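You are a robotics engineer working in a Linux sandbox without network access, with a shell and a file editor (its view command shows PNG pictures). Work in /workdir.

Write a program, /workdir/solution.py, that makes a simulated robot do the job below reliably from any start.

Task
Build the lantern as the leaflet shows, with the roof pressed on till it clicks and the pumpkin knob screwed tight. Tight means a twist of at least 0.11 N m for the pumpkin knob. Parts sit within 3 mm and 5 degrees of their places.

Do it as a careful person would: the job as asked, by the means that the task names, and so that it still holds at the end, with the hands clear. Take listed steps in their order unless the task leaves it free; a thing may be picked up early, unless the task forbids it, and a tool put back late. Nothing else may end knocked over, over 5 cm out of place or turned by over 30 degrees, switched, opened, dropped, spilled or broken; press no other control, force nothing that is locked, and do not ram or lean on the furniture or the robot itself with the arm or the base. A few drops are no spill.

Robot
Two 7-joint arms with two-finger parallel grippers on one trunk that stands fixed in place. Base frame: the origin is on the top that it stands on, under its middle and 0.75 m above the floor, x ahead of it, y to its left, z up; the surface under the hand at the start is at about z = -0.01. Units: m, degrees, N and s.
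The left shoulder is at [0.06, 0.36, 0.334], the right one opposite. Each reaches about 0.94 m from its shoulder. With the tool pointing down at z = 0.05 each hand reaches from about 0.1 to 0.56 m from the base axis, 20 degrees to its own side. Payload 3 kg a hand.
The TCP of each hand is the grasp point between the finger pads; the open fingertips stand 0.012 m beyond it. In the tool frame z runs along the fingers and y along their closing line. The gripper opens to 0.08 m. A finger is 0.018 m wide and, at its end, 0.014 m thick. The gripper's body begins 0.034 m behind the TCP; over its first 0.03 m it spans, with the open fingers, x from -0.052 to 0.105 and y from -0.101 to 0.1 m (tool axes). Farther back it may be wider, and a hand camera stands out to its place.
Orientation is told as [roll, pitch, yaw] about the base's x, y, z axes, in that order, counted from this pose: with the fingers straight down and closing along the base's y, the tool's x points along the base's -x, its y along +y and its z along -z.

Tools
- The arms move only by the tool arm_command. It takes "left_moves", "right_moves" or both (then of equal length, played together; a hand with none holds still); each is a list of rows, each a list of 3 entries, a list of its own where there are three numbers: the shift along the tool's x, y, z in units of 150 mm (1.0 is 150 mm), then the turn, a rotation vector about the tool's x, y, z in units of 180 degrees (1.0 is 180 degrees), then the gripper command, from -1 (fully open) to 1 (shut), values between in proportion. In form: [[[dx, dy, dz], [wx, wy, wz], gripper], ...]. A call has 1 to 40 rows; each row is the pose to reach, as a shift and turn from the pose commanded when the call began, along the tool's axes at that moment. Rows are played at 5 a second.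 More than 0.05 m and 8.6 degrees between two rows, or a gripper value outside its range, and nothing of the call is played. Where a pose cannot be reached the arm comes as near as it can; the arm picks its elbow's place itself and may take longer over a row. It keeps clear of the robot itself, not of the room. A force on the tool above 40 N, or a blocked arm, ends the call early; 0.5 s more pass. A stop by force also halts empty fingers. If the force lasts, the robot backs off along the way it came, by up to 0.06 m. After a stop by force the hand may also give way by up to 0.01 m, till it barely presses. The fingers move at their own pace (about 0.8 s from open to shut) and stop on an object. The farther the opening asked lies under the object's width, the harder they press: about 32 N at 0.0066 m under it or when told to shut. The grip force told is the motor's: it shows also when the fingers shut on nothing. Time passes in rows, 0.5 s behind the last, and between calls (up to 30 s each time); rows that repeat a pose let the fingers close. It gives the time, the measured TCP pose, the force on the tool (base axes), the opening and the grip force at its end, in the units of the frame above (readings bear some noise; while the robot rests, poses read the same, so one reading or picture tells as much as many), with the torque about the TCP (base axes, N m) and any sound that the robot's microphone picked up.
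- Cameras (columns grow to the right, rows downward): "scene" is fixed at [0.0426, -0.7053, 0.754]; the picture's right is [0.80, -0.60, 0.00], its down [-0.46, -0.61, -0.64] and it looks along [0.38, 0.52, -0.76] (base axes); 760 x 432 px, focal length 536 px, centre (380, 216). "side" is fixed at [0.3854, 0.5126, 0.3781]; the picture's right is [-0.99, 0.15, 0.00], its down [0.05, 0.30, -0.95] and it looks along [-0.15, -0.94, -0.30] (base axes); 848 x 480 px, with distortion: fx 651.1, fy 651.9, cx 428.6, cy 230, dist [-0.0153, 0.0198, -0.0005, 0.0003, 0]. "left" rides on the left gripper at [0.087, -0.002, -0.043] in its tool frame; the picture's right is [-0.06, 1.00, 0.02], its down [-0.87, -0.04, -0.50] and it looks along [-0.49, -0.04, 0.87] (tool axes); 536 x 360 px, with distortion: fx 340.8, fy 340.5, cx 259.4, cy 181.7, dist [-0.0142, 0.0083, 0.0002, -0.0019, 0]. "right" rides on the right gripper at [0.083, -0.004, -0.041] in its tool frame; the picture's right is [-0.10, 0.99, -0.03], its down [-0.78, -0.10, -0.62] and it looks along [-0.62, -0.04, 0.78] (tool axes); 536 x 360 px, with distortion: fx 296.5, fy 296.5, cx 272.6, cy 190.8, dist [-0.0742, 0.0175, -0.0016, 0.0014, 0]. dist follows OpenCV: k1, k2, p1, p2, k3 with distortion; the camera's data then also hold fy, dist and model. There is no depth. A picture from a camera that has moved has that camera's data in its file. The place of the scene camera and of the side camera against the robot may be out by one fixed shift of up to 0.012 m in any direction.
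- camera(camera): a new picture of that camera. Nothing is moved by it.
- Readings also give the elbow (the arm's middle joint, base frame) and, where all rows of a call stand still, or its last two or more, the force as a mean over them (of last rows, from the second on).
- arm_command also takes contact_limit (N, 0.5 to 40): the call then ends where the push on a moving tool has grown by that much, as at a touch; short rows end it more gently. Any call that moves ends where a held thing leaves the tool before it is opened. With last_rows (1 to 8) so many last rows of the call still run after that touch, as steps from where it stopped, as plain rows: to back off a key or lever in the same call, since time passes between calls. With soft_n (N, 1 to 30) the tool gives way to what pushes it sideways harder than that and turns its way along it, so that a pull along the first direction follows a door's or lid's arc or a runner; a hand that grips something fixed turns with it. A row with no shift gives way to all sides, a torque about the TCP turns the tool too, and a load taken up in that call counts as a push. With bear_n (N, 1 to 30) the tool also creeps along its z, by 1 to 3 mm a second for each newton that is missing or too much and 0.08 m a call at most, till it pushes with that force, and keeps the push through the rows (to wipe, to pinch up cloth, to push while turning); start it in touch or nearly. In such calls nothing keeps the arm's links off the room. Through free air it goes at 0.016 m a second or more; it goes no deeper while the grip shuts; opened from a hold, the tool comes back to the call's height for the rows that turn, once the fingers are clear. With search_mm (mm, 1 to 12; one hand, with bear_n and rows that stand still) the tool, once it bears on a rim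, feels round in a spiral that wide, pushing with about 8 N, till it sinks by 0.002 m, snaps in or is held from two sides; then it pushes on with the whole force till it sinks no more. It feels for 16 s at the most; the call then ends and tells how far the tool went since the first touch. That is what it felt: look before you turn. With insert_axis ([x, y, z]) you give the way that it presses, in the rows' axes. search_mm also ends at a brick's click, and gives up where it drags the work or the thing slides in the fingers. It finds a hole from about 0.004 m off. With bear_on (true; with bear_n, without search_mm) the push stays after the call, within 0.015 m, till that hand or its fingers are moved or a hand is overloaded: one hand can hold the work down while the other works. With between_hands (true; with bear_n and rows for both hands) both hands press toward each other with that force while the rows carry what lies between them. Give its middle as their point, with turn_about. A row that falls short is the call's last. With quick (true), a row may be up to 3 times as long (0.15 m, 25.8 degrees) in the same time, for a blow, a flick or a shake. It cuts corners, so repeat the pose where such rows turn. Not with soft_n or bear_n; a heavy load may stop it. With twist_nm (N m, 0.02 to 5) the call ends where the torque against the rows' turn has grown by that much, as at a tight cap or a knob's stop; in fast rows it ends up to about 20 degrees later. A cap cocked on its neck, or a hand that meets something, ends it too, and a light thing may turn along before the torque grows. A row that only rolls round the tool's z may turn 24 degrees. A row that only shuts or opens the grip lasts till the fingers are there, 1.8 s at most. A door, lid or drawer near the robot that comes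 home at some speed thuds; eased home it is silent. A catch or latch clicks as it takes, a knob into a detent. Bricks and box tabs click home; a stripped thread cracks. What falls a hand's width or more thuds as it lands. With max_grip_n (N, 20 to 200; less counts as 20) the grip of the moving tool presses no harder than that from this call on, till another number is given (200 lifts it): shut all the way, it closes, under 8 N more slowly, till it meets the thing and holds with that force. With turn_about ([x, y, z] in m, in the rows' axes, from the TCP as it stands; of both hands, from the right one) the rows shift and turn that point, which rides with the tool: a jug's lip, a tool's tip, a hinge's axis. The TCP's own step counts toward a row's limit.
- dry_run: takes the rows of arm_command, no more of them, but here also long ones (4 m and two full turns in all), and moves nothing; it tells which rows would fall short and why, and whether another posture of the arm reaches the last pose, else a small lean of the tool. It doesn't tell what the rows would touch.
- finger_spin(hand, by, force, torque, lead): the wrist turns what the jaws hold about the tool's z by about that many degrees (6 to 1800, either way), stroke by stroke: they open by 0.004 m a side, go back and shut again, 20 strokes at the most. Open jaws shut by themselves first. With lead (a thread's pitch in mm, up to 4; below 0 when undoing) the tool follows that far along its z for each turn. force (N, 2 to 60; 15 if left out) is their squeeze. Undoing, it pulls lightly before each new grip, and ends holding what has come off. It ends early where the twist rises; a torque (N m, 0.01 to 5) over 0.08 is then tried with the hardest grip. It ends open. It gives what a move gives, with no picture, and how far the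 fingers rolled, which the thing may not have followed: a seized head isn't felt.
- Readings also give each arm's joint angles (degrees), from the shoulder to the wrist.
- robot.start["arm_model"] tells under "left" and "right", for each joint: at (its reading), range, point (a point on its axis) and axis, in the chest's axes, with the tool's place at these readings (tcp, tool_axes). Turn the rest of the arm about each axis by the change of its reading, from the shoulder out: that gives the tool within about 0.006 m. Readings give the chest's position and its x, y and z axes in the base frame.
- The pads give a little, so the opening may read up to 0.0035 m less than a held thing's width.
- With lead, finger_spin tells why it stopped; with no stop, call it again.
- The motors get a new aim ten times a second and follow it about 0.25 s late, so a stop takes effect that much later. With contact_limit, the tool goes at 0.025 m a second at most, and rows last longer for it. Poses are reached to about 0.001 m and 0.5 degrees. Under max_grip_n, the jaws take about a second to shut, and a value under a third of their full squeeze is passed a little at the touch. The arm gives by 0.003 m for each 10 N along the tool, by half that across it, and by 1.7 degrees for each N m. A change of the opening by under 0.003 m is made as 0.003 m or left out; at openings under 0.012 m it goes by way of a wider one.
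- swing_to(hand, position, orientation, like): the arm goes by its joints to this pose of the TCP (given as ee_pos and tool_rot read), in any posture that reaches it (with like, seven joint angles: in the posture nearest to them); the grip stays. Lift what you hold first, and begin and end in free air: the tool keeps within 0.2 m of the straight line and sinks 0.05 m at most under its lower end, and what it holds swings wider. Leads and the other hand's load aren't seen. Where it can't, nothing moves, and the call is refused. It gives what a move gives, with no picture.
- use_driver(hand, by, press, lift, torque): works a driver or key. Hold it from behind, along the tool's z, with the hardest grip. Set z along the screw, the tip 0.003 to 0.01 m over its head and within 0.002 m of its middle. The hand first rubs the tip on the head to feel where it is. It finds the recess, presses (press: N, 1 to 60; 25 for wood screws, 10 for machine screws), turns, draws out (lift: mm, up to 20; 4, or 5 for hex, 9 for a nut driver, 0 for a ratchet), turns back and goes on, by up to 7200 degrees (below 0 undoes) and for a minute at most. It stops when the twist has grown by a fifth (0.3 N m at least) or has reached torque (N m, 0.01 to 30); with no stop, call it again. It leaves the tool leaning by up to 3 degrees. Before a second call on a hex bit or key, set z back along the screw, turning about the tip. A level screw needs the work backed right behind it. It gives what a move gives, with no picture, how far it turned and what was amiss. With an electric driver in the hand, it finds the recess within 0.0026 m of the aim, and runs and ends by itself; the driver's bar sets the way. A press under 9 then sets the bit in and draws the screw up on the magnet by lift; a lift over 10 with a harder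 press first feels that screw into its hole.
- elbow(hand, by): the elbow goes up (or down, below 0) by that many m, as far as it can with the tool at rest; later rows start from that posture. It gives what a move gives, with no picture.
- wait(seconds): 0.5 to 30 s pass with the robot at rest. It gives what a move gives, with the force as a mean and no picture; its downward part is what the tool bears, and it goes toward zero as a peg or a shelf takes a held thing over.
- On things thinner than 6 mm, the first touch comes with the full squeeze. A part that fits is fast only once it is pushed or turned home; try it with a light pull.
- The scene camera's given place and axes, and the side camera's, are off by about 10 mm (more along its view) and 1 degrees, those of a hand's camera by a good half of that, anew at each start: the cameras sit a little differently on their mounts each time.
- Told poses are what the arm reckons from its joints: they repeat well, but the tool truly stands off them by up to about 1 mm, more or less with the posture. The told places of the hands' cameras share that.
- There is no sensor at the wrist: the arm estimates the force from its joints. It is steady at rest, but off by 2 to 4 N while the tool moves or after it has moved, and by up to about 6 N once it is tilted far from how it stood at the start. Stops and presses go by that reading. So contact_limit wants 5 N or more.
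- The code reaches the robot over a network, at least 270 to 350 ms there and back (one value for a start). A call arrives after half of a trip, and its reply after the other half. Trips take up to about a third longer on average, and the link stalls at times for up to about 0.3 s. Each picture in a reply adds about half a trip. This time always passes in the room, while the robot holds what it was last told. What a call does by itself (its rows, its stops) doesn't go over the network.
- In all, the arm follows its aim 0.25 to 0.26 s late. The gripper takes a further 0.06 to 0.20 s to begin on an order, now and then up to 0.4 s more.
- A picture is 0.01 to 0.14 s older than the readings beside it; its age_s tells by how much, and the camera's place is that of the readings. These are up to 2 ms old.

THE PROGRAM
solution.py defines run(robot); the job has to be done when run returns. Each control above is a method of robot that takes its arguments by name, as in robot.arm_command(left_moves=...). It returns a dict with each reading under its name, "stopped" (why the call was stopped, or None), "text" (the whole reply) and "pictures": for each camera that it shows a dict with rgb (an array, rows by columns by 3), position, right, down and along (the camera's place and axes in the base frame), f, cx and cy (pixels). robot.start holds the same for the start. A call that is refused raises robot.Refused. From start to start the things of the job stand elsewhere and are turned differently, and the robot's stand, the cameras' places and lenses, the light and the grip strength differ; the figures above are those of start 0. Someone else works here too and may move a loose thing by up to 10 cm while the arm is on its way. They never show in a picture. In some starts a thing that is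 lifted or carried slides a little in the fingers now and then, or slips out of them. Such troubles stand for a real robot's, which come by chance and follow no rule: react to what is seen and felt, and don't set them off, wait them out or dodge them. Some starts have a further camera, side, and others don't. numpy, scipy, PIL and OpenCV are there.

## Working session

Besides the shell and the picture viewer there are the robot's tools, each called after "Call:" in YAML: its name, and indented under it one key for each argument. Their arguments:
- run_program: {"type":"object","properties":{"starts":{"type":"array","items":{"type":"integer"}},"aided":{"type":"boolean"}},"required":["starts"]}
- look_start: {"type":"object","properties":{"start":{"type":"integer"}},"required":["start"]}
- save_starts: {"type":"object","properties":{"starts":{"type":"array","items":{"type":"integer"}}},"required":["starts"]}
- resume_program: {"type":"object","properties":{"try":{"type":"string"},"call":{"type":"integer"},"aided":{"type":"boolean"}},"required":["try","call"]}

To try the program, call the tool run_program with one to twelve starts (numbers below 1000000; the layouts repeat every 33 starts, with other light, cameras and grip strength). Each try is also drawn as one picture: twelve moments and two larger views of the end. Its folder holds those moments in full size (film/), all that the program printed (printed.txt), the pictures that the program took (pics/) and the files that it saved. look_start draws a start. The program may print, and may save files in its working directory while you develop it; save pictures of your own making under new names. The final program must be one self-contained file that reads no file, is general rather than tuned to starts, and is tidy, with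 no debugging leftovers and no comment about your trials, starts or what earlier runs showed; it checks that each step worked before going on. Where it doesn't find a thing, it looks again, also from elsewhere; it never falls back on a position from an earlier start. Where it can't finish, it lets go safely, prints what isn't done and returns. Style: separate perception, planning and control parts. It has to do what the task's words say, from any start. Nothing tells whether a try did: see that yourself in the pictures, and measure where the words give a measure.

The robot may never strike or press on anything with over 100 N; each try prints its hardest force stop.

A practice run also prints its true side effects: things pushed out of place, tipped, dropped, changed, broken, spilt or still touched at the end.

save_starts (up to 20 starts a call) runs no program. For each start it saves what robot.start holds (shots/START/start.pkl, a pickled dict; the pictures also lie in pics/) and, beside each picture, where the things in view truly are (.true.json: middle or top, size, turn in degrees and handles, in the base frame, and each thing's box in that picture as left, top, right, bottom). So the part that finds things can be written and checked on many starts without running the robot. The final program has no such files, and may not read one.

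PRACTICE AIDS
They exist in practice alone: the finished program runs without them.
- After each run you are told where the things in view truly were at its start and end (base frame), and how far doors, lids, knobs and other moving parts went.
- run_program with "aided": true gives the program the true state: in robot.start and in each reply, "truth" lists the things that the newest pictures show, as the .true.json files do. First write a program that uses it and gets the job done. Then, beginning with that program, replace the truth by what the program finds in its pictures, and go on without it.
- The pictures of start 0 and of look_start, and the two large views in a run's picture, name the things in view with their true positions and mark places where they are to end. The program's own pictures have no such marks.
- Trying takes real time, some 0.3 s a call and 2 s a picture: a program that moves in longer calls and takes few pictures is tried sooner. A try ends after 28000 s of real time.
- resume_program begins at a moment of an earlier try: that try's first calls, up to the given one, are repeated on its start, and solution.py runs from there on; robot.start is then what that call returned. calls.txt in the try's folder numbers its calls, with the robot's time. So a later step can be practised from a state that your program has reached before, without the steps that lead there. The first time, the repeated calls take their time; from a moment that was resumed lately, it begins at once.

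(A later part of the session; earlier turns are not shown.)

```bash
cd /workdir && cat src/44_builder* src/14_kin* src/15_robot*; cat exp/dev.py exp/res.py
```

```text
def rim_of(name):
    """Points round the part's foot, in its frame."""
    half = SHAPES[name].high
    return np.array([(half[0], 0, 0), (-half[0], 0, 0), (0, half[1], 0), (0, -half[1], 0)])


def nearest_alike(name, place, now):
    """Of the poses in which the part looks as it does in the place, the one nearest to its present pose."""
    spin = yaw_of(inverse(place) @ now)
    return place @ pose(rot=turn(2, spin - wrap(spin, 2 * np.pi / SYMMETRY[name]) * (SYMMETRY[name] < 24)))


class Builder:
    """The steps of the job."""

    RUN_UP = nudge(spread(6, 6, 0, 1.5, 1.5, 2))
    POISE, PROBE = 0.0025, 0.004
    AIMS = [nudge(spread(x, y, 0, yaw=yaw)) for x, y, yaw in
            ((0, 0, 0), (0, 0, 0), (0, 0.5, 0), (0, -0.5, 0), (0.7, 0, 0), (-0.7, 0, 0), (0, 0, 0.8), (0, 0, -0.8))]

    def __init__(self, robot):
        self.rig, self.scene = Rig(robot), Scene()
        self.planner = Planner(self.rig.arms, self.scene)
        self.mover = Mover(self.rig, self.scene, self.planner)
        self.watcher = Watcher(self.mover)
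        self.done, self.stopovers, self.tight = [], [], False

    def holding(self, hand, name):
        width = HANDLING[name].width
        return max(width - 0.005, 0.5 * width) < self.rig.width(hand) < width + 0.003

    def check_grip(self, hand, name):
        if not self.holding(hand, name):
            self.mover.note(hand)
            DEBUG("slip", name, self)
            self.scene.leave(name, *self.scene.taken_from)
            self.scene.unsettle(name)
            raise Setback(f"the {name} slipped out of the fingers")

    def confirm(self, hands, *names):
        """Looks at the parts; a thing that has moved is found again, and the step starts afresh."""
        for name in self.watcher.look(hands, *names):
            if self.scene.belief.parents[name] != "grip":
                self.watcher.relocate(self.scene.base_of(name))
            self.scene.excuse = min(self.scene.excuse + 0.5, 1)
            raise Setback(f"the {name} was not where it had been")

    def seize(self, move):
        """Closes the fingers on a part, after two looks at it on the way in."""
        rig, scene, hand, name = self.rig, self.scene, move.hand, move.name
        rig.grip(hand, HANDLING[name].opening)
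        planned = scene.place(name) @ move.grasp
        self.mover.travel(hand, move.postures)
        for distance in (NEAR, 0):
            self.confirm([hand], name)
            tool = scene.place(name) @ move.grasp
            if gap(tool, planned)[0] > 0.008:
                raise Setback(f"the {name} has shifted")
            if distance and not rig.can_go(hand, backed(tool, distance), tool, shifted(tool, HOP * UP)):
                self.planner.refused[hand].append(planned)
                raise Setback(f"the {hand} hand cannot get at the {name} that way")
            if rig.go(hand, backed(tool, distance), step=0.005, contact_limit=10):
                self.planner.refused[hand].append(planned)
                break
        else:
            rig.grip(hand, 0)
            if self.holding(hand, name):
                return
            rig.grip(hand, HANDLING[name].opening)
        rig.go(hand, backed(tool, APPROACH))
        self.watcher.relocate(scene.base_of(name))
        raise Setback(f"the {hand} hand did not get hold of the {name}")

    def pick(self, move):
        self.seize(move)
        self.scene.take(move.hand, move.name, move.grasp)
        raised = shifted(self.rig.aim[move.hand], HOP * UP)
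        self.rig.go(move.hand, raised, backed(raised, APPROACH - HOP), step=0.008)
        self.check_grip(move.hand, move.name)

    def let_go(self, hand, name):
        self.rig.grip(hand, HANDLING[name].width + 0.013)
        raised = shifted(self.rig.aim[hand], HOP * UP)
        self.rig.go(hand, raised, backed(raised, 0.045))

    def drag(self, move):
        """Slides the frame or the holder over the table by a part that stands in it."""
        carrier, shift = self.scene.base_of(move.name), (move.place - self.scene.place(move.name))[:3, 3]
        self.seize(move)
        start = self.rig.tool(move.hand)
        self.rig.go(move.hand, shifted(self.rig.aim[move.hand], shift), step=0.003, contact_limit=22)
        moved = (self.rig.tool(move.hand) - start)[:3, 3] * (1, 1, 0)
        self.scene.belief.poses[carrier] = shifted(self.scene.belief.poses[carrier], moved)
        for part in self.scene.belief.children(carrier):
            self.scene.unsettle(part)
        self.let_go(move.hand, move.name)
        self.confirm([move.hand], move.name)

    def put_aside(self, hand, name):
        """Stands the held part on a free spot of the table."""
        rig, scene = self.rig, self.scene
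        moves = (self.planner.set_down(hand, name, scene.grasp(name), spot, False) for spot in self.stopovers + self.planner.free_spots(name, 8))
        move = next(filter(None, moves), None)
        if move is None:
            raise Setback(f"the {name} cannot be set down")
        self.stopovers = []
        self.mover.travel(hand, move.postures)
        self.check_grip(hand, name)
        scene.unsettle(name)
        self.watcher.look([hand], name)
        tool = move.place @ scene.grasp(name)
        if not rig.go(hand, shifted(tool, 0.02 * UP), shifted(tool, 0.005 * UP), step=0.005, contact_limit=10):
            rig.go(hand, tool, step=0.001, contact_limit=10)
        scene.leave(name, "table", inverse(scene.belief.place("table")) @ move.place)
        self.let_go(hand, name)

    def watch_joint(self, move):
        """Brings the other hand's camera to where it sees the part meet its seat from a second side."""
        mouth = shifted(move.place, (HANDLING[move.name].entry + self.POISE) * UP)
        tool, arm = mouth @ move.grasp, self.rig.arms[move.hand]
        own_side = unit(tool[:3, 0] * (1, 1, 0))
        poised = arm.follow(move.postures[-1:], tool[None])[0] + np.outer(STROKE if move.name == "knob" else 0, np.eye(7)[6])
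        rise = {"candle": 0.5, "roof": 0.25, "knob": 0.25}.get(move.name, 0.45)
        targets = apply(mouth, rim_of(move.name) * (0.5 if move.name == "roof" else 1))

        def wish(outward):
            return 4 * ramp(abs(outward @ own_side), 0.45, 1) + 5 * ramp(abs(outward[:, 2] - rise), 0.1, 0.6)

        postures = self.planner.viewpoints(other(move.hand), self.rig.joints(other(move.hand)),
                                           np.vstack([self.rig.joints(move.hand), move.postures, poised]), targets, 0.19, wish)
        return [move.hand] + [other(move.hand)] * self.mover.visit(other(move.hand), postures)

    def misfit(self, name, height=0.0, offset=pose()):
        """The pose at that height over the part's seat, and the way from the rim of its foot to there."""
        now = self.scene.belief.place(name)
        goal = nearest_alike(name, shifted(self.scene.seat(name) @ offset, height * UP), now)
        return goal, apply(goal, rim_of(name)) - apply(now, rim_of(name))

    def heights(self, name):
        """How high the rim of the part's foot is over its seat."""
        return -self.misfit(name)[1][:, 2]

    def seated(self, name):
        goal, off = self.misfit(name)
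        return (np.hypot(*off.mean(0)[:2]) < 2.5 * MM and self.heights(name).mean() < 2.5 * MM
                and gap(goal, self.scene.belief.place(name))[1] < 4.5 * DEG)

    def review(self, hand, name, eyes, slip):
        """Measures the held part and the one that takes it afresh."""
        self.check_grip(hand, name)
        self.scene.unsettle(name, slip)
        self.scene.unsettle(SEATS[name][0], 0.2 * slip)
        self.confirm(eyes, name, SEATS[name][0])

    def line_up(self, hand, name, eyes, offset):
        """Poises the part just over its seat. Each try runs up the same way, so that the joints' friction repeats."""
        rig, height = self.rig, HANDLING[name].entry + self.POISE
        for attempt in range(7):
            goal, off = self.misfit(name, height + 0.004 * (attempt == 0), offset)
            DEBUG("misfit", name, off)
            if attempt > 1 and np.hypot(*off.T[:2]).max() < (0.16 + 0.03 * attempt) * MM and abs(off[:, 2]).max() < MM:
                return
            tool = goal @ inverse(self.scene.belief.place(name)) @ rig.aim[hand]
            tool = blend(rig.aim[hand], tool, 1 if attempt < 2 or abs(off).max() > 1.5 * MM else 0.65)
            rig.go(hand, shifted(tool @ self.RUN_UP, 0.016 * UP), shifted(tool, 0.008 * UP), tool, step=0.005, hold=2)
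            self.review(hand, name, eyes, 0.1)

    def sink(self, hand, name, height, **options):
        return self.rig.go(hand, shifted(self.rig.aim[hand], (height - self.heights(name).mean()) * UP), **options)

    def insert(self, hand, name, eyes):
        """Brings the held part into its seat. Later tries aim a little to the sides."""
        rig, entry = self.rig, HANDLING[name].entry
        drive_home = {"roof": self.press, "knob": self.start_thread}.get(name, self.lower)
        for offset in self.AIMS:
            self.line_up(hand, name, eyes, offset)
            poised = rig.aim[hand]
            self.sink(hand, name, entry - self.PROBE, step=0.002, hold=2)
            self.review(hand, name, eyes, 0.5)
            DEBUG("depth", name, self.misfit(name, entry)[1])
            if self.heights(name).max() < entry - 1.5 * MM and drive_home(hand, name, eyes):
                return
            rig.go(hand, shifted(poised, 0.004 * UP), step=0.004)
            self.review(hand, name, eyes, 1)
        raise Setback(f"the {name} does not go into its seat")

    def lower(self, hand, name, eyes):
        """Slides the part down its seat. Tells whether it got there."""
        for _ in range(4):
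            before = self.heights(name).mean()
            if not self.sink(hand, name, 0.7 * MM, step=0.004, contact_limit=14):
                return True
            self.review(hand, name, eyes, 1)
            if self.heights(name).mean() > before - 0.003:
                break
        return self.heights(name).max() < 0.002

    def press(self, hand, name, eyes):
        """Presses the roof on, harder and harder. Tells whether it clicked."""
        rig = self.rig
        rig.clicked = False
        seated = shifted(rig.aim[hand], -self.heights(name).mean() * UP)
        for depth in np.arange(0.002, 0.016, 0.002):
            if rig.go(hand, shifted(seated, -depth * UP), step=0.002, hold=2) or rig.clicked:
                break
        rig.go(hand, shifted(rig.aim[hand], rig.force(hand)[2] * rig.GIVE * UP), step=0.003)
        return rig.clicked

    def start_thread(self, hand, name, eyes):
        """Gives the knob its first turn."""
        axis = pose(self.scene.belief.place(name)[:3, 3])
        return not self.rig.go(hand, axis @ pose(rot=turn(2, STROKE[-1])) @ inverse(axis) @ self.rig.aim[hand])

    def stroke(self, hand, name, eyes, middle):
        """Turns the knob on by one grip, in short steps near its seat. Tells whether the lantern turned along."""
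        rig, scene, height = self.rig, self.scene, max(self.heights(name).mean(), 0)
        angles = STROKE if height < 2.2 * MM else STROKE[[0, -1]]
        heights = height + LEAD * (angles - angles[0]) * (4 if height > 4.8 * MM else 1)
        tools = pose(scene.seat(name)[:3, 3] + np.outer(heights, UP), turn(2, angles)) @ middle
        rig.grip(hand, HANDLING[name].opening)
        rig.go(hand, tools[0])
        rig.grip(hand, 0)
        if not self.holding(hand, name):
            raise Setback(f"the {name} came off its stud")
        for tool, angle in zip(tools[1:], np.diff(angles)):
            rig.go(hand, tool, hold=2)
            scene.lower(name, -LEAD * angle)
            along = scene.turned_along(self.watcher.views(*eyes), angle)
            DEBUG("stroke", self.heights(name)[:1], round(along / DEG, 1), rig.twist(hand))
            if along < -3 * DEG:
                return True
        return False

    def screw(self, move, eyes):
        """Runs the knob down and on until the whole lantern turns with it, or the fingers slip round it.

        Either takes at least twice the twist that is asked for.
        """
        yaw = yaw_of(move.place @ move.grasp @ pose(rot=TOOL_DOWN))
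        middle = upright(0, 0, 0, yaw) @ plain_grasp(move.name)
        for _ in range(28):
            if self.stroke(move.hand, move.name, eyes, middle):
                break
        self.tight = self.heights(move.name).mean() < 2 * MM

    def fit(self, move):
        """Takes the held part to its seat and leaves it there; a knob that is on its stud is screwed on."""
        scene, hand, name = self.scene, move.hand, move.name
        carrier, local = SEATS[name]
        self.mover.travel(hand, move.postures)
        eyes = self.watch_joint(move)
        if scene.held(hand):
            self.review(hand, name, eyes, 1)
            self.insert(hand, name, eyes)
            scene.leave(name, carrier, shifted(local, self.heights(name).mean() * (name == "knob") * UP))
        else:
            self.confirm(eyes, name)
        try:
            if name == "knob":
                self.screw(move, eyes)
        finally:
            self.let_go(hand, name)
        self.confirm(eyes, name)
        if not self.finished(name):
            raise Setback(f"the {name} is not seated")
        self.done.append(name)

    def finished(self, name):
        DEBUG("seated", name, self.misfit(name)[1])
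        return self.seated(name) and (self.tight or name != "knob")

    def advance(self, name):
        """Does the next thing that brings the part nearer to its seat."""
        scene, planner = self.scene, self.planner
        hand = next(filter(scene.held, HANDS), None)
        if hand:
            move = None if self.stopovers else planner.set_down(hand, name, scene.grasp(name), scene.seat(name), True)
            return self.fit(move) if move else self.put_aside(hand, name)
        if scene.belief.parents[name] == SEATS[name][0]:
            scene.unsettle(name)
            self.watcher.relocate("frame")
            if self.finished(name):
                return self.done.append(name)
            if name in ("roof", "knob"):
                move = cheapest(planner.set_down(hand, name, plain_grasp(name), scene.seat(name), True) for hand in HANDS)
                if name == "roof" or not move:
                    raise Setback(f"the {name} is fast, but not seated")
                return self.fit(move)
        shove = planner.shove(name)
        if shove:
            return self.drag(shove)
        move = planner.transfer(name, scene.place(name), scene.seat(name))
        relay = planner.relay(name) if price(move) > 4 and name not in PANES else None
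        DEBUG("plan", name, move, relay)
        self.stopovers = [relay.place] if price(relay) + 1 < price(move) else []
        if not (move or relay):
            raise Setback(f"neither hand can get the {name} to its seat")
        return self.pick(relay if self.stopovers else move)

    def build(self):
        for hand in HANDS:
< truncated lines 302-329 >
... turn(2, np.pi))

    def __init__(self, hand, start):
        model = start["arm_model"][hand]
        self.shoulder = np.add(start["chest position"], model["point"][0])
        mirror = np.sign(model["axis"][0][2])
        self.signs = np.array([mirror, 1, mirror, -1, mirror, -1, mirror])
        ends = self.from_reading(np.transpose(model["range"]))
        self.low, self.high = ends.min(0), ends.max(0)
        self.links = [pose((a, 0, 0), turn(0, twist * DEG)) @ pose((0, 0, d))
                      for a, d, twist in self.CHAIN]

    def from_reading(self, degrees):
        return np.asarray(degrees) * DEG * self.signs + self.ZERO

    def to_reading(self, q):
        return (q - self.ZERO) * self.signs / DEG

    def frames(self, q):
        """Poses of the seven links and the tool, shaped (..., 8, 4, 4)."""
        frame, out = pose(self.shoulder), []
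        for i, link in enumerate(self.links):
            frame = frame @ link @ pose(rot=turn(2, q[..., i]))
            out.append(frame)
        return np.stack(out + [frame @ self.FLANGE], axis=-3)

    def tool(self, q):
        return self.frames(q)[..., 7, :, :]

    def margin(self, q):
        """The angle left to the nearest joint limit."""
        return np.minimum(q - self.low, self.high - q).min(-1)

    def solve(self, tools, step=4 * DEG):
        """All postures for the tool poses, sampled over the last joint: (pose index, joints)."""
        a, d3, d5 = self.CRANK, self.UPPER, self.FORE
        rolls = np.arange(self.low[6] + step / 2, self.high[6], step)
        index = np.repeat(np.arange(len(tools)), len(rolls))
        q7 = np.tile(rolls, len(tools))
        last = (tools @ inverse(self.FLANGE))[index]
        rot6 = last[:, :3, :3] @ turn(2, -q7) @ turn(0, -np.pi / 2)
        to_shoulder = self.shoulder - last[:, :3, 3] + self.WRIST * rot6[:, :, 0]
        v = np.einsum("nij,ni->nj", rot6, to_shoulder)
        k_cos, k_sin = d3 * d5 - a * a, -a * (d3 + d5)
        bend = ((v ** 2).sum(1) - 2 * a * a - d3 * d3 - d5 * d5) / (2 * np.hypot(k_cos, k_sin))
        q4 = np.arctan2(k_sin, k_cos) - np.arccos(np.clip(bend, -1, 1))
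        u, w = a - a * np.cos(q4) - d3 * np.sin(q4), a * np.sin(q4) - d5 - d3 * np.cos(q4)
        ok = (abs(bend) < 1) & (abs(v[:, 2]) < u) & (q4 > self.low[3])
        index, q7, q4, rot6, v, u, w = (x[ok] for x in (index, q7, q4, rot6, v, u, w))
        found = []
        twist = np.arcsin(v[:, 2] / u)
        for q5 in (twist, wrap(np.pi - twist)):
            q6 = np.arctan2(w, u * np.cos(q5)) - np.arctan2(v[:, 1], v[:, 0])
            rot3 = (rot6 @ turn(2, -q6) @ turn(0, -np.pi / 2) @ turn(2, -q5) @ turn(0, np.pi / 2)
                    @ turn(2, -q4) @ turn(0, -np.pi / 2))
            for s in (1, -1):
                found.append(np.stack([np.arctan2(s * rot3[:, 1, 2], s * rot3[:, 0, 2]),
                                       s * np.arccos(np.clip(rot3[:, 2, 2], -1, 1)),
                                       np.arctan2(s * rot3[:, 2, 1], -s * rot3[:, 2, 0]),
                                       q4, q5, q6 % (2 * np.pi), q7], axis=1))
        q, index = np.concatenate(found), np.tile(index, 4)
        ok = self.margin(q) > 0
        return index[ok], q[ok]

    def follow(self, q, tools, ease=0):
        """The postures nearest to q that reach the tool poses, and whether they do.

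        For the first ease rounds the upper arm and the forearm untwist on the way.
        """
        for remaining in range(4 + ease, -1, -1):
            frames = self.frames(q)
            now = frames[:, 7]
            spin = 0.5 * np.cross(now[:, :3, :3], tools[:, :3, :3], axis=1).sum(2)
            error = np.hstack([tools[:, :3, 3] - now[:, :3, 3], spin])
            if not remaining:
                return q, np.linalg.norm(error, axis=1) < MM
            axes = frames[:, :7, :3, 2]
            jac = np.concatenate([np.cross(axes, now[:, None, :3, 3] - frames[:, :7, :3, 3]), axes], 2)
            wish = np.clip(-q, -0.3, 0.3) * (0, 0, 1, 0, 1, 0, 0) * (remaining > 4)
            error -= (wish[:, None] @ jac)[:, 0]
            gram = np.swapaxes(jac, 1, 2) @ jac + 1e-5 * np.eye(6)
            q = q + np.clip(wish + (jac @ np.linalg.solve(gram, error[..., None]))[..., 0], -0.4, 0.4)

    def untwisted(self, q, tools):
        """Other postures for the same tool poses, with the elbow as upright as it goes."""
        wrists = self.frames(q)[:, 4, :3, 3] - self.shoulder
        seeds = q * (0, 0, 0, 1, 0, 1, 1)
        seeds[:, 0] = np.arctan2(wrists[:, 1], wrists[:, 0])
        return self.follow(seeds, tools, ease=6)[0]


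def beads(start, end, radius, count):
    """A row of balls (x, y, z, radius)."""
    return np.column_stack([np.linspace(start, end, count), np.full(count, radius)])


def carried(poses, balls):
    """The balls as they lie under each of the poses."""
    centres = balls[:, :3] @ np.swapaxes(poses[..., :3, :3], -1, -2) + poses[..., None, :3, 3]
    return np.concatenate([centres, np.broadcast_to(balls[:, 3:], centres.shape[:-1] + (1,))], -1)


def between(first, second):
    """The least gap between two sets of balls."""
    least, a = np.inf, first[..., :3]
    for some in np.array_split(second, second.shape[-2] // 16 + 1, axis=-2):
        b = np.swapaxes(some[..., :3], -1, -2)
        squares = (a * a).sum(-1)[..., None] + (b * b).sum(-2)[..., None, :] - 2 * a @ b
        least = np.minimum(least, (np.sqrt(abs(squares)) - first[..., 3:] - some[..., None, :, 3]).min((-1, -2)))
    return least


def ball_depth(balls, eye, directions):
    """How far the rays run from the eye before they meet a ball (inf: never)."""
    centres = balls[:, :3] - eye
    along = directions @ centres.T
    inside = balls[:, 3] ** 2 - (centres ** 2).sum(1) + along ** 2
    entry = along - np.sqrt(inside.clip(0))
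    return np.where((inside > 0) & (entry > 0.01), entry, np.inf).min(-1)


def tool_pose(reading, hand):
    rot = Rotation.from_euler("xyz", reading[hand + "_tool_rot"], degrees=True).as_matrix()
    return pose(reading[hand + "_ee_pos"], rot @ TOOL_DOWN)


def camera_pose(picture):
    axes = np.stack([picture["right"], picture["down"], picture["along"]], axis=1)
    return pose(picture["position"], Rotation.from_matrix(axes).as_matrix())


POLE = np.vstack([beads((0, 0, 0.12), (-0.25, 0, 0.9), 0.033, 22),
                  beads((-0.24, -0.04, 0.97), (-0.24, 0.04, 0.97), 0.16, 2)])
POLE_FOOT = Shape(turned(BLACK, [(0.06, 0), (0.047, 0.08)]), block(BLACK, (-0.11, 0.068), (-0.04, 0.04), (0.1, 0.124)))
TRUNK = np.vstack([POLE, beads((0, 0, 0.015), (0, 0, 0.075), 0.06, 3),
                   beads((0.04, 0, 0.11), (-0.08, 0, 0.11), 0.042, 4)])


class Arm(Kinematics):
    """An arm with its body as balls. The links are the right arm's; the left arm is its mirror image."""

    LINKS = [np.vstack(rows) for rows in (
        [beads((0, -0.075, 0), (0, -0.02, 0), 0.06, 2)],
        [beads((0, 0, 0.02), (0, -0.012, 0.077), 0.065, 2), beads((0, -0.07, 0.03), (0, -0.18, 0), 0.062, 3)],
        [beads((0, 0, -0.1), (0.04, 0.03, -0.04), 0.06, 2), beads((0.08, 0.02, 0), (0.078, 0.058, 0), 0.06, 2)],
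        [beads((0, 0, 0.02), (0, 0, 0.06), 0.056, 2), beads((-0.05, 0.04, 0.025), (-0.082, 0.1, 0), 0.06, 2)],
        [beads((0, 0, -0.22), (0, 0.035, -0.18), 0.056, 2), beads((0, 0.075, -0.14), (0, 0.09, -0.05), 0.04, 3),
         beads((0, 0.04, 0), (0, 0.08, 0), 0.053, 2)],
        [beads((0, 0, 0.008), (0.045, 0, 0), 0.053, 2), beads((0.088, 0.035, 0), (0.088, -0.015, 0), 0.05, 2)])]
    FOOT = np.vstack([beads((0, 0, -0.22), (0, 0, -0.04), 0.062, 6), beads((0, 0, -0.3), (0, 0, -0.26), 0.072, 2),
                      beads((-0.09, 0, -0.3), (-0.04, 0, -0.3), 0.082, 2)])
    KEEP_OUT = beads((0.005, 0.007, -0.266), (0.005, 0.007, -0.208), 0.092, 2)
    HAND = np.vstack([beads((-0.008, -0.09, -0.046), (-0.008, 0.09, -0.046), 0.013, 13),
                      beads((0.008, -0.09, -0.046), (0.008, 0.09, -0.046), 0.013, 13),
                      beads((0, -0.078, -0.078), (0, 0.078, -0.078), 0.031, 7),
                      beads((0, 0, -0.105), (0, 0, -0.14), 0.047, 2),
                      beads((0, 0.045, -0.127), (0, 0.068, -0.125), 0.027, 2),
                      beads((-0.042, -0.012, -0.054), (-0.042, 0.012, -0.054), 0.0125, 2),
                      beads((-0.038, 0, -0.068), (-0.038, 0, -0.074), 0.02, 2)])
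    ROUGH_HAND = np.vstack([beads((0, -0.06, -0.07), (0, 0.06, -0.07), 0.052, 3),
                            beads((0, -0.03, -0.01), (0, 0.03, -0.01), 0.028, 2),
                            beads((0.05, 0, -0.07), (0.095, 0, -0.055), 0.028, 2),
                            beads((0, 0, -0.13), (0, 0.04, -0.125), 0.05, 2)])

    def __init__(self, hand, start):
        super().__init__(hand, start)
        self.outward = np.sign(self.shoulder[1])
        self.body = [balls * np.where(np.arange(4) == 1 + k % 2, -self.outward, 1) for k, balls in enumerate(self.LINKS)]
        self.bracket = inverse(tool_pose(start, hand)) @ camera_pose(start["pictures"][hand])
        camera = apply(self.bracket, (0, 0, -0.015))
        self.hand = np.vstack([self.HAND, beads((0.04, 0, -0.08), camera, 0.012, 4), beads(camera, camera, 0.023, 1)])
        self.foot = carried(pose(self.shoulder), self.FOOT)
        self.keep_out = carried(pose(self.shoulder), self.KEEP_OUT)
        self.plate = block(BLACK, (-0.16, 0.095), (-0.095, 0.095), (-MM, 0)).skin(0.008) + self.shoulder * (1, 1, 0)

    def gripper(self, opening):
        """The balls of the hand and its fingers, in the tool's frame."""
        tip, root = opening / 2 + 0.007, opening / 2 + 0.013
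        return np.vstack([self.hand] + [rows for side in (-1, 1) for rows in (
            beads((0, side * tip, 0.003), (0, side * tip, -0.007), 0.0095, 2),
            beads((0, side * root, -0.018), (0, side * root, -0.03), 0.014, 2))])

    @staticmethod
    def guard(opening):
        """The hand as the robot reckons it when it keeps it out of the balls round the arms' feet."""
        tip = opening / 2 + 0.005
        return np.vstack([(0.076, 0, -0.074, 0.034), (-0.027, 0, -0.06, 0.028),
                          beads((0, -0.085, -0.046), (0, 0.085, -0.046), 0.022, 2),
                          beads((0, -tip, -0.003), (0, tip, -0.003), 0.019, 2)])

    def balls(self, q, hand=ROUGH_HAND):
        """The balls of the moving links from the shoulder out, then those given for the hand."""
        frames = self.frames(q)
        return np.concatenate([carried(frames[..., i, :, :], balls) for i, balls in enumerate(self.body)]
                              + [carried(frames[..., 7, :, :], hand)], axis=-2)




import pickle, time, traceback
np.set_printoptions(suppress=True,linewidth=220,precision=4)
class Spy:
    def __init__(s,r):
        s.r=r; s.start=r.start; s.Refused=r.Refused; s.log=[('start',{},r.start)]; s.fits=[]; s.states=[]; s.t0=time.process_time(); s.truth=r.start.get('truth')
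    def __getattr__(s,n):
        def f(**k):
            try: r=getattr(s.r,n)(**k)
            except s.r.Refused as e:
                s.log.append((n,k,str(e))); print('  #',n,'REFUSED',str(e)[:300]); raise
            s.log.append((n,k,r)); h=k.get('hand') or k.get('camera') or ('left' if 'left_moves' in k else 'right' if 'right_moves' in k else None)
            if r.get('truth'): s.truth=r['truth']
            extra={a:b for a,b in r.items() if not a.startswith(('left_','right_','chest','left joints','right joints')) and a not in('text','pictures','truth','time','stops so far') and b}
            if n=='camera': print('  #%d'%(len(s.log)-1),n,h,'cpu %.0f'%(time.process_time()-s.t0))
            elif n=='dry_run': print('  #%d'%(len(s.log)-1),n,h,extra)
            elif h: print('  #%d'%(len(s.log)-1),n,h,r['time'],r[h+'_ee_pos'],r[h+'_tool_rot'],'q',np.round(r[h+'_joint angles']).astype(int),('dq %.0f'%abs(np.subtract(k['like'],r[h+'_joint angles'])).max() if 'like' in k else ''),'F',r[h+'_contact_force'],r[h+'_torque'][2],'g',r[h+'_gripper_width'],r[h+'_gripper_force'],extra or '')
            elif extra: print('  #%d'%(len(s.log)-1),n,extra)
            return r
        return f
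def DEBUG(kind,*a):
    n=len(SPY.log)-1
    if kind=='update':
        views,b,tally,names=a
        print('  update',' '.join('%s%s=%s'%('*'*(p in names),p.split()[0],'+'.join('%d/%d~%d'%tuple(c) for c in (t if len(t)<3 else [t.sum(0)]))) for p,t in tally.items() if t[:,1].sum()>10 or p in names))
        SPY.fits.append((n,dict(b.poses),dict(b.parents),[(v.hand,v.stance) for v in views]))
    elif kind=='find': print('  find',a[0],np.sort(a[1])[::-1][:4].round(2))
    elif kind=='plan': print('  PLAN',a[0],[m and (m.hand,round(float(m.cost),1),(m.postures[-1]/DEG).round().astype(int).tolist()) for m in a[1:]])
    elif kind=='slip':
        sc=a[1].scene; p,l=sc.taken_from; SPY.wait(seconds=1.5); r=SPY.camera(camera='scene'); [SPY.camera(camera=h) for h in HANDS if sc.held(h)]
        T=[t for t in (r.get('truth') or [])+(SPY.truth or []) if t['name'].endswith({'knob':'pumpkin knob'}.get(a[0],a[0]))]
        print('SLIP',a[0],((sc.belief.place(a[0])-sc.belief.place(p)@l)[:3,3]/MM).round()); print('  truth',T[:1])
    elif kind=='step':
        print('STEP',a[0],'at',n,'cpu %.0f'%(time.process_time()-SPY.t0)); s=a[1].scene
        SPY.states.append((n,a[0],dict(poses=dict(s.belief.poses),parents=dict(s.belief.parents),cov=s.belief.cov.copy(),stances=dict(s.stances),clutter=s.clutter,homes=dict(s.homes),done=list(a[1].done))))
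    else: print('  '+kind,*[(x/MM).round(2).tolist() if isinstance(x,np.ndarray) else x for x in a])
_run=run
def run(robot):
    global SPY
    SPY=Spy(robot)
    try: _run(SPY)
    except Exception: print('CRASH',traceback.format_exc())
    finally:
        for n,k,r in SPY.log:
            if isinstance(r,dict):
                for p in (r.get('pictures') or {}).values():
                    if p['rgb'].ndim==3: p['rgb']=cv2.imencode('.jpg',p['rgb'],[cv2.IMWRITE_JPEG_QUALITY,95,cv2.IMWRITE_JPEG_SAMPLING_FACTOR,cv2.IMWRITE_JPEG_SAMPLING_FACTOR_444])[1].ravel()
        pickle.dump(SPY.log,open('log.pkl','wb')); pickle.dump((SPY.fits,SPY.states),open('fits.pkl','wb')); print(' '*4000)

def resumed(robot,d,call):
    L=pickle.load(open(f'/workdir/runs/{d}/log.pkl','rb')); F,S=pickle.load(open(f'/workdir/runs/{d}/fits.pkl','rb'))
    robot.start={**L[0][2],**{k:v for k,v in robot.wait(seconds=.5).items() if k.endswith('_width')}}; SPY.log[0]=('start',{},robot.start); B=Builder(robot); B.rig.rest(); B.rig.aim={h:B.rig.tool(h) for h in HANDS}
    st=[s for s in S if s[0]<=call][-1][2]; sc=B.scene; sc.belief=Belief(st['poses'],st['parents'],st['cov']); sc.stances,sc.clutter,sc.homes=st['stances'],st['clutter'],st['homes']; sc.serial=itertools.count(10000); B.done=st['done']
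    return B
def T(name):
    t=[t for t in SPY.camera(camera='scene').get('truth',[])+SPY.camera(camera='left').get('truth',[]) if t['name']==name]; print('TRUTH',t[:1]); return t[0] if t else None
```

```bash
cd /workdir && sed -n '/def build/,$p' src/44_builder.py; head -12 src/14_kinematics.py; cat lib.py ed.py ov.py zm.py dg sh t5lib.py p5; ls runs | tail -50; ls; df -h . /tmp | tail -2
```

```text
    def build(self):
        for hand in HANDS:
            tool = self.rig.aim[hand]
            self.rig.go(hand, shifted(tool, max(0.42 - tool[2, 3], 0) * UP), step=0.03)
        self.watcher.survey()
        for name in SEATS:
            setbacks = self.scene.excuse = 0
            while name not in self.done:
                DEBUG("step", name, self)
                try:
                    self.advance(name)
                except Setback as setback:
                    print("Setback:", setback)
                    setbacks += 1 + 3 * ("into its seat" in str(setback) or "neither" in str(setback))
                    if setbacks > 5 or "to be found" in str(setback):
                        return


def run(robot):
    builder = Builder(robot)
    builder.build()
    print("Done:", builder.done)
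class Kinematics:
    """One arm. Joint vectors follow its Denavit-Hartenberg table, not the readings."""

    UPPER, FORE, CRANK, WRIST, TOOL = 0.316, 0.384, 0.0825, 0.088, 0.207
    CHAIN = ((0, 0, 0), (0, 0, -90), (0, UPPER, 90), (CRANK, 0, 90),
             (-CRANK, FORE, -90), (0, 0, 90), (WRIST, 0, 90))
    ZERO = np.array([0, 0, 0, 0, 0, 180, 0]) * DEG
    FLANGE = pose((0, 0, TOOL), turn(2, np.pi))

    def __init__(self, hand, start):
        model = start["arm_model"][hand]
        self.shoulder = np.add(start["chest position"], model["point"][0])
import os; os.environ['OMP_NUM_THREADS']='1'; os.environ['OPENBLAS_NUM_THREADS']='1'
import glob,pickle,sys,time
for f in sorted(glob.glob('/workdir/src/*.py')): exec(compile(open(f).read(),f,'exec'))
from mont import mont
from lay import truth
np.set_printoptions(suppress=True,linewidth=220,precision=4)
def load(run):
    L=pickle.load(open(glob.glob(f'/workdir/runs/{int(run):03d}_*')[0]+'/log.pkl','rb'))
    for n,k,r in L:
        if isinstance(r,dict):
            for p in (r.get('pictures') or {}).values():
                if p['rgb'].ndim==1: p['rgb']=cv2.imdecode(p['rgb'],1)
    return L
def startno(run): return int(glob.glob(f'/workdir/runs/{int(run):03d}_*')[0].split('start')[1])
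def load(run):
    d=run if '/' in str(run) else sorted(glob.glob(f'/workdir/runs/*{run}'))[-1]
    L=pickle.load(open(d+'/log.pkl','rb'))
    for n,k,r in L:
        if isinstance(r,dict):
            for p in (r.get('pictures') or {}).values():
                if p['rgb'].ndim==1: p['rgb']=cv2.imdecode(p['rgb'],1)
    return L
TN={'frame':'lantern frame','roof':'lantern roof','candle':'battery candle','knob':'pumpkin knob','holder':'pane holder',**{k:k for k in PANES}}
class Fake:
    def __init__(s,st): s.start=st
def views_of(L,limit=99):
    rig=Rig(Fake(L[0][2])); sc=Scene(); V=[]; T={}
    for n,k,r in L[1:]:
        if not isinstance(r,dict): continue
        if 'left_ee_pos' in r: rig.reading=r
        if n=='camera':
            for t in r.get('truth') or []: T.setdefault(t['name'],t)
            h=k['camera']; p=r['pictures'][h]; B=rig.arms[h].bracket; V.append(View(p,h,sc.stand(h,rig.joints(h),camera_pose(p)@inverse(B)),B,rig.balls(),{}))
            if len(V)>=limit: break
    return rig,sc,V,T
def draw(b,v,names=None,s=2):
    im=cv2.resize((v.light**(1/2.2)*150).clip(0,255).astype(np.uint8)[...,::-1],None,fx=s,fy=s,interpolation=cv2.INTER_CUBIC)
    for n in names or b.parts():
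        if not in_view(b,v,n): continue
        o=visible_outline(b,v,n)
        if not len(o[0]): continue
        r,w,_,_=edge_terms(b,v,n,o,2)
        for a,x,c in zip(v.project(b.camera(v),apply(b.place(n),o[0]))[0],r,w): cv2.circle(im,tuple((a*s+(s-1)/2).round().astype(int)),1,(0,255,0) if abs(x)<1.2 and c>.15 else (0,0,255),-1)
    return im
DEBUG=lambda *a: None
def rundir(run): return run if '/' in run else sorted(glob.glob(f'/workdir/runs/*_start{run}'))[-1]
def looks(d,every=1):
    """(call, belief, view, truth) for all looks of a run"""
    L=load(d); F,S=pickle.load(open(d+'/fits.pkl','rb')); rig=Rig(Fake(L[0][2])); F={f[0]:f for f in F}
    for n,f in list(F.items())[::every]:
        if len(f[3])>2: continue
        b=Belief(f[1],f[2],np.zeros((6*len(f[1]),)*2))
        for j,(h,st) in enumerate(f[3]):
            k=n-len(f[3])+1+j; rig.reading=[r for c,_,r in L[:k] if isinstance(r,dict) and 'left_ee_pos' in r][-1]
            yield k,b,View(L[k][2]['pictures'][h],h,st,rig.arms[h].bracket,rig.balls(),b.places()),L[k][2].get('truth')
def rundir(run):
    if '/' in run: return run
    if '_' in run: return glob.glob('/workdir/runs/%03d_start%s'%(int(run.split('_')[0]),run.split('_')[1]))[0]
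    return [d for d in sorted(glob.glob(f'/workdir/runs/*_start{run}')) if os.path.exists(d+'/fits.pkl') and 'find frame' in open(d+'/printed.txt').read(15000)][-1]
import glob
def _find(a):
    hits=[f for f in glob.glob('/workdir/src/*.py')+['/workdir/exp/dev.py'] for _ in range(open(f).read().count(a))]
    if len(hits)!=1: print('EDIT FAILED',len(hits),repr(a[:90])); return None,None
    return hits[0],open(hits[0]).read()
def sub(a,b):
    f,s=_find(a)
    if f: open(f,'w').write(s.replace(a,b))
def span(a,z,b):
    f,s=_find(a)
    if f:
        i=s.index(a); j=s.find(z,i+1) if z else len(s)
        if j<0: print('EDIT FAILED end',repr(z)); open('/tmp/lost.txt','w').write(b); return
        open(f,'w').write(s[:i]+b+s[j:])
    else: open('/tmp/lost.txt','w').write(b)
"""ov.py RUN n1 n2 ... : overlays of the last fit at call n (or raw picture)"""
from lib import *
os.system("rm -f v/a.png")
run=sys.argv[1]; d=rundir(run); L=load(d); F,S=pickle.load(open(d+'/fits.pkl','rb')); ims=[]
rig=Rig(Fake(L[0][2]))
for n in map(int,sys.argv[2:]):
    f=[f for f in F if f[0]>=n]; 
    if not f or f[0][0]>n+3:
        while L[n][0]!='camera': n+=1
        im=cv2.resize(list(L[n][2]['pictures'].values())[0]['rgb'][...,::-1],None,fx=2,fy=2); cv2.putText(im,str(n),(3,22),0,.8,(0,255,255),2); ims.append(im); continue
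    n=f[0][0]; f=[x for x in f if x[0]==n][-1]; b=Belief(f[1],f[2],np.zeros((6*len(f[1]),)*2))
    for j,(h,st) in enumerate(f[3]):
        k=n-len(f[3])+1+j; rig.reading=[r for c,_,r in L[:k] if isinstance(r,dict) and 'left_ee_pos' in r][-1]
        v=View(L[k][2]['pictures'][h],h,st,rig.arms[h].bracket,rig.balls(),b.places()); im=draw(b,v); cv2.putText(im,f'{k} {h}',(3,22),0,.8,(0,255,255),2); ims.append(im)
mont(ims,'v/a.png',2 if len(ims)<7 else 3,900 if len(ims)<7 else 620)
"""zm.py START n x0 y0 x1 y1 [n ...]: zoomed overlay"""
from lib import *
run=sys.argv[1]; d=rundir(run); L=load(d); F,S=pickle.load(open(d+'/fits.pkl','rb')); ims=[]
rig=Rig(Fake(L[0][2])); A=list(map(int,sys.argv[2:]))
for k,x0,y0,x1,y1 in zip(*[iter(A)]*5):
    n=[f for f in F if f[0]>=k][0][0]; f=[x for x in F if x[0]==n][-1]; b=Belief(f[1],f[2],np.zeros((6*len(f[1]),)*2))
    h,st=f[3][k-n-1]; rig.reading=[r for c,_,r in L[:k] if isinstance(r,dict) and 'left_ee_pos' in r][-1]
    v=View(L[k][2]['pictures'][h],h,st,rig.arms[h].bracket,rig.balls(),b.places()); s=4; ims.append(draw(b,v,s=s)[y0*s:y1*s,x0*s:x1*s])
H=max(i.shape[0] for i in ims); cv2.imwrite('v/a.png',np.hstack([np.pad(i,((0,H-i.shape[0]),(0,4),(0,0))) for i in ims]))
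#!/usr/bin/env python3
"""dg [RUN] : digest of all starts of a run"""
import glob,sys,re
run=sys.argv[1] if len(sys.argv)>1 else sorted(glob.glob('/workdir/runs/*'))[-1].split('/')[-1][:3]
for d in sorted(glob.glob(f'/workdir/runs/{int(run):03d}_*'),key=lambda d:int(re.findall(r'\d+',d)[1])):
    t=open(d+'/printed.txt').read(); out=[]; last=None; n='0'
    for l in t.splitlines():
        if m:=re.match(r'  #(\d+)',l): n=m[1]
        if m:=re.match(r'STEP (\w+).* at (\d+)',l):
            if m[1]!=last: out.append(f'[{m[1]}@{m[2]}]'); last=m[1]
        elif 'REFUSED' in l: out+=[f'ref@{n}']*(not out or not out[-1].startswith('ref@'))
        elif l.startswith('  #') and (m:=re.search(r"'stopped': '[^:]*: (.{0,28})",l)): out.append(f'<{m[1]}@{n}>')
        elif l.startswith('  #') and (m:=re.search(r"'heard': (.{0,28})",l)): out.append(f'~{m[1]}@{n}')
        elif l.startswith('CRASH'): out.append('\n'+'\n'.join(x for x in t[t.index('CRASH'):].strip().splitlines()[-7:] if '^^' not in x)); break
        elif l.strip() and not l.startswith((' ','stroke')): out.append(l.replace('Setback: ','!')[:110]+'@'+n)
    print(d.split('_')[-1],' '.join(out))
#!/bin/bash
# sh START : printed.txt of the latest run of that start
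d=$(ls -d /workdir/runs/*_start$1 | tail -1); grep -v '^ *$' $d/printed.txt | sed 's/arm_command/go/; s/, /,/g'
import lib; from lib import *
ON_TABLE=on_table("frame")
def truth_scene(n):
    S=pickle.load(open(f'shots/{n}/start.pkl','rb')); T=truth(n); D={t['name']:t for t in T}
    sc=Scene(); z=D['lantern frame']['foot_top_z'][0]; b=sc.belief; b.poses['table']=pose((0,0,z))
    for k,v in TN.items():
        if v in D: b.put(k,'table',upright(*D[v]['centre'][:2],.007*(k in PANES),D[v]['yaw']*DEG),ON_TABLE)
    pp=np.array([b.poses[k][:3,3] for k in PANES]); b.put('holder','table',upright(*pp.mean(0)[:2],0,yaw_of(b.poses['green pane'])),ON_TABLE)
    for k in PANES:
        l=inverse(b.poses['holder'])@b.poses[k]; b.put(k,'holder',min(HOLDER_SLOTS,key=lambda s:abs(s[1,3]-l[1,3])),ON_TABLE)
    sc.homes={k:b.place(k)[:3,3] for k in('frame','holder')}
    P=[]
    for t in T:
        if t['name'] in TN.values(): continue
        s=np.array(t['size'])/2; X=upright(*t['centre'][:2],z,t['yaw']*DEG)
        if 'leaflet' in t['name']: P.append(apply(X,[(x,-.0965-.004+h*.577,h) for x in np.arange(-.215,.215,.008) for h in np.arange(0,.28,.007)]))
        else: P.append(apply(X,block(0,(-s[0],s[0]),(-s[1],s[1]),(0,min(.165,2*(t['foot_top_z'][1]-z)))).skin(.008)))
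    sc.clutter=np.vstack(P)
    return Planner({h:Arm(h,S) for h in HANDS},sc)
def desc(m):
    return '%s%.1f'%(m.hand[0].upper(),m.cost)+''.join(' %s%.0f'%(k,v) for k,v,e in(('t',np.arcsin(m.grasp[2,0])/DEG,1),('r',np.arcsin(m.grasp[2,1])/DEG,1),('s',m.grasp[0,3]/MM,9),('q',m.postures[-1,4]/DEG,30)) if abs(v)>e)
def seat(name,first=0):
    if name in PANES: return pose(rot=turn(2,(first-list(PANES).index(name))*np.pi/2))@pose((0,SLOT,FLOOR))
    return pose((0,0,{'candle':FLOOR,'roof':ROOF_SEAT,'knob':ROOF_SEAT+BOSS_TOP}[name]))
def state_scene(s,k=-1):
    d=rundir(str(s)); F,S=pickle.load(open(d+'/fits.pkl','rb')); st=S[k][2]; sc=Scene(); sc.belief=Belief(st['poses'],st['parents'],st['cov']); sc.stances,sc.clutter,sc.homes=st['stances'],st['clutter'],st['homes']
    sc.serial=itertools.count(10000); S0=pickle.load(open(d+'/log.pkl','rb'))[0][2]
    return Planner({h:Arm(h,S0) for h in HANDS},sc)
def any_scene(a): return state_scene(a[1:],0 if a[0]=='f' else -1) if a[0] in 'sf' else truth_scene(int(a))
_any=any_scene
def any_scene(a):
    if a[0]!='r': return _any(a)
    d=rundir(a[1:]); F,S=pickle.load(open(d+'/fits.pkl','rb'))
    pl=state_scene(a[1:]) if S else truth_scene(int(a[1:])); P,faces,T=pickle.load(open(f'/tmp/raw{a[1:]}.pkl','rb')); z=pl.scene.level()
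    t=T['limb holder']; X=upright(*t['centre'][:2],z,t['yaw']*DEG)
    arms=[apply(X,[(x,y,.08+(x+.01)*1.7*(x>-.01)) for x in np.arange(-.03,.025,.003)]) for y in (-.005,.005,.039,.049)]
    P=np.vstack([P]+arms); pl.scene.clutter=np.vstack([faces]+[P+np.outer(P[:,2]-z,UP)*s for s in(-.6,-.4,-.2,0)]); return pl
#!/bin/bash
echo $@ | tr ' ' '\n' | xargs -P2 -I{} sh -c 'python3 t5.py {} > /tmp/p5_{}.txt 2>&1'; for n in $@; do cat /tmp/p5_$n.txt; done
022_start0
022_start1
022_start2
022_start3
022_start5
022_start6
022_start7
022_start8
023_start0
023_start6
024_start6
025_start0
025_start10
025_start11
025_start12
025_start13
025_start3
025_start4
025_start6
025_start8
025_start9
026_start14
026_start15
026_start16
026_start17
026_start18
026_start19
026_start20
026_start21
026_start22
026_start23
026_start24
026_start25
027_start1
027_start2
027_start26
027_start27
027_start28
027_start29
027_start3
027_start30
027_start31
027_start32
027_start5
027_start7
028_start28
029_start28
030_start28
031_start28
032_start2
__pycache__
dg
e1.py
ed.py
exp
fy.py
k2.py
k3.py
lay.py
lib.py
mk
mont.py
nr.py
old
ov.py
p5
pics
pr
runs
sh
shots
sl.py
solution.py
src
start0
sw.py
sw2.py
sw3.py
sw4.py
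sw5.py
sw6.py
sw7.py
swP.npy
t1.py
t10.py
t11.py
t12.py
t13.py
t14.py
t15.py
t16.py
t17.py
t2.py
t3.py
t4.py
t5.py
t5lib.py
t6.py
t7.py
t8.py
t9.py
top.py
v
why.py
zm.py
/dev/vda        252G  5.2G   77G   7% /
/dev/vda        252G  5.2G   77G   7% /
```

```bash
cd /workdir && cp -r src old/src_033 && cat t9.py t17.py; grep -n "outline(\|first_hit\|hides(" src/* | cut -c1-150
```

```text
"""t9.py START... : re-run the named looks with true and displaced priors"""
from lib import *
import re
rng=np.random.default_rng(0)
def scene_of(b):
    sc=Scene(); sc.belief=Belief()
    for k,p in b.poses.items():
        par=b.parents[k]
        d=(spread(0,0,.3) if k=='table' else spread(.3,.3,.3,.05,.05,.05) if k in HANDS else Scene.STANCE if isinstance(k,int) else Scene.GRIP if k=='grip' else np.zeros(6) if par=='grip' else .1*on_table(k) if par=='table' else IN_HOLDER if par=='holder' else Scene.SEATED)
        if par=='frame' and k in PANES: p=SEATS[k][1]
        if par=='holder': p=min(HOLDER_SLOTS,key=lambda s:abs(s[1,3]-p[1,3]))@pose(rot=turn(0,.7*rot_log(p[:3,:3])[0]))
        sc.belief.put(k,par,p,d)
    return sc
for s in sys.argv[1:]:
    d=rundir(s); named={}; n=0
    for l in open(d+'/printed.txt'):
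        if m:=re.match(r'  #(\d+)',l): n=int(m[1])
        if l.startswith('  update') and n not in named: named[n]=[x+' pane'*(x+' pane' in PANES) for x in re.findall(r'\*(\w+)=',l)]
    G={}
    for k,b,v,t in looks(d): G.setdefault(id(b) if 0 else (k if k in named else k+1),[]).append((b,v))
    pos=[]; neg=[]
    for n,g in G.items():
        b=g[0][0]; V=[v for _,v in g]; names=[x for x in named.get(n,[]) if b.parents[x]!='grip']
        if not names or ('grip' in b.poses and n%3): continue
        sc=scene_of(b); last={}
        import lib; lib.DEBUG=lambda kind,*a: last.update(t=a[2])
        miss=sc.update(V,names); x=names[0]; t=last['t'][x].sum(0)
        pos.append((round(support(t,.7),2),n,x.split()[0],int(t[1]))+((round(sc.belief.poses[x][2,3]/MM-14,1),) if x in PANES and b.parents[x]=='frame' else ())+('MISS',)*bool(miss))
        sc=scene_of(b); base=sc.base_of(x); r=rng.uniform(.005,.06); sc.belief.poses[base]=shifted(sc.belief.poses[base],turn(2,rng.uniform(0,7))@(r,0,0))
        miss=sc.update(V,names); e=gap(sc.belief.place(x),b.place(x))[0]
        if not miss and e>.002: neg.append((n,x,round(r/MM),round(e/MM),last['t'][x].sum(0).tolist()))
    print(s,len(pos),'low',sorted(pos)[:4],'seated',[p for p in pos if len(p)>4],'\n   false accepts',neg,flush=True)
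from lib import *
import collections
R=collections.defaultdict(list)
for s in sys.argv[1:]:
    d=rundir(s); F,S=pickle.load(open(d+'/fits.pkl','rb')); a=min(x[0] for x in S if x[1]=='roof'); z=min([x[0] for x in S if x[1]=='knob']+[9999])+60
    for k,b,v,T in looks(d,2):
        if not a<k<z or not in_view(b,v,'roof'): continue
        o=visible_outline(b,v,'roof'); 
        if len(o[0])<20: continue
        m,c,f,_=edge_terms(b,v,'roof',o,5); eye=apply(inverse(b.place('roof')),b.camera(v)[:3,3]); mm=m*np.linalg.norm(o[0]-eye,axis=1)/v.lens[0,0]/MM
        near='own' if eye[2]>.075 and np.hypot(*eye[:2])<.1 else 'side'
        for p,n,x,w in zip(o[0],o[1],mm,c):
            r=np.hypot(*p[:2]); g='stud' if r<.004 else ('boss top' if p[2]>.05 else 'boss side') if r<.018 else 'foot' if p[2]<.0005 else 'corner' if p[2]<.009 else 'eave' if p[2]<.0105 else 'hip'
            R[near,b.parents['roof'],g].append(x if w>.15 else np.nan)
for k in sorted(R):
    x=np.array(R[k]); print(k,len(x),'found %.2f'%np.isfinite(x).mean(),np.nanpercentile(x,(25,50,75)).round(2))
src/10_shapes.py:15:    def outline(self, eye, spacing):
src/10_shapes.py:59:    def first_hit(self, eye, points):
src/10_shapes.py:64:    def hides(self, eye, points):
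src/10_shapes.py:66:        near[near] = self.first_hit(eye, points[near])[0] < 1
src/10_shapes.py:69:    def outline(self, eye, spacing, rim):
src/10_shapes.py:72:        pieces = [s.outline(eye, spacing) for s in solids]
src/10_shapes.py:76:            share, colour = self.first_hit(eye, points + beside * outward)
src/20_view.py:61:            bare[bare] = ~SHAPES[name].hides(apply(inverse(place), told[:3, 3]), apply(inverse(place), spots[bare]))
src/22_belief.py:63:def visible_outline(belief, view, name, spacing=4):
src/22_belief.py:68:    points, outward, colours = shape.outline(eye, spacing * pixel, 1.5 * pixel)
src/22_belief.py:74:            shown[shown] = ~(SHAPES[cover].hides(apply(relative, eye), apply(relative, points[shown]))
src/22_belief.py:75:                             | SHAPES[cover].hides(apply(relative, eye), apply(relative, beside)))
src/22_belief.py:109:            outlines = {(k, name): visible_outline(belief, view, name)
src/24_search.py:58:        points, outward, colours = shape.outline(apply(inverse(guess), camera[:3, 3]), shape.radius / 8, rim)
```

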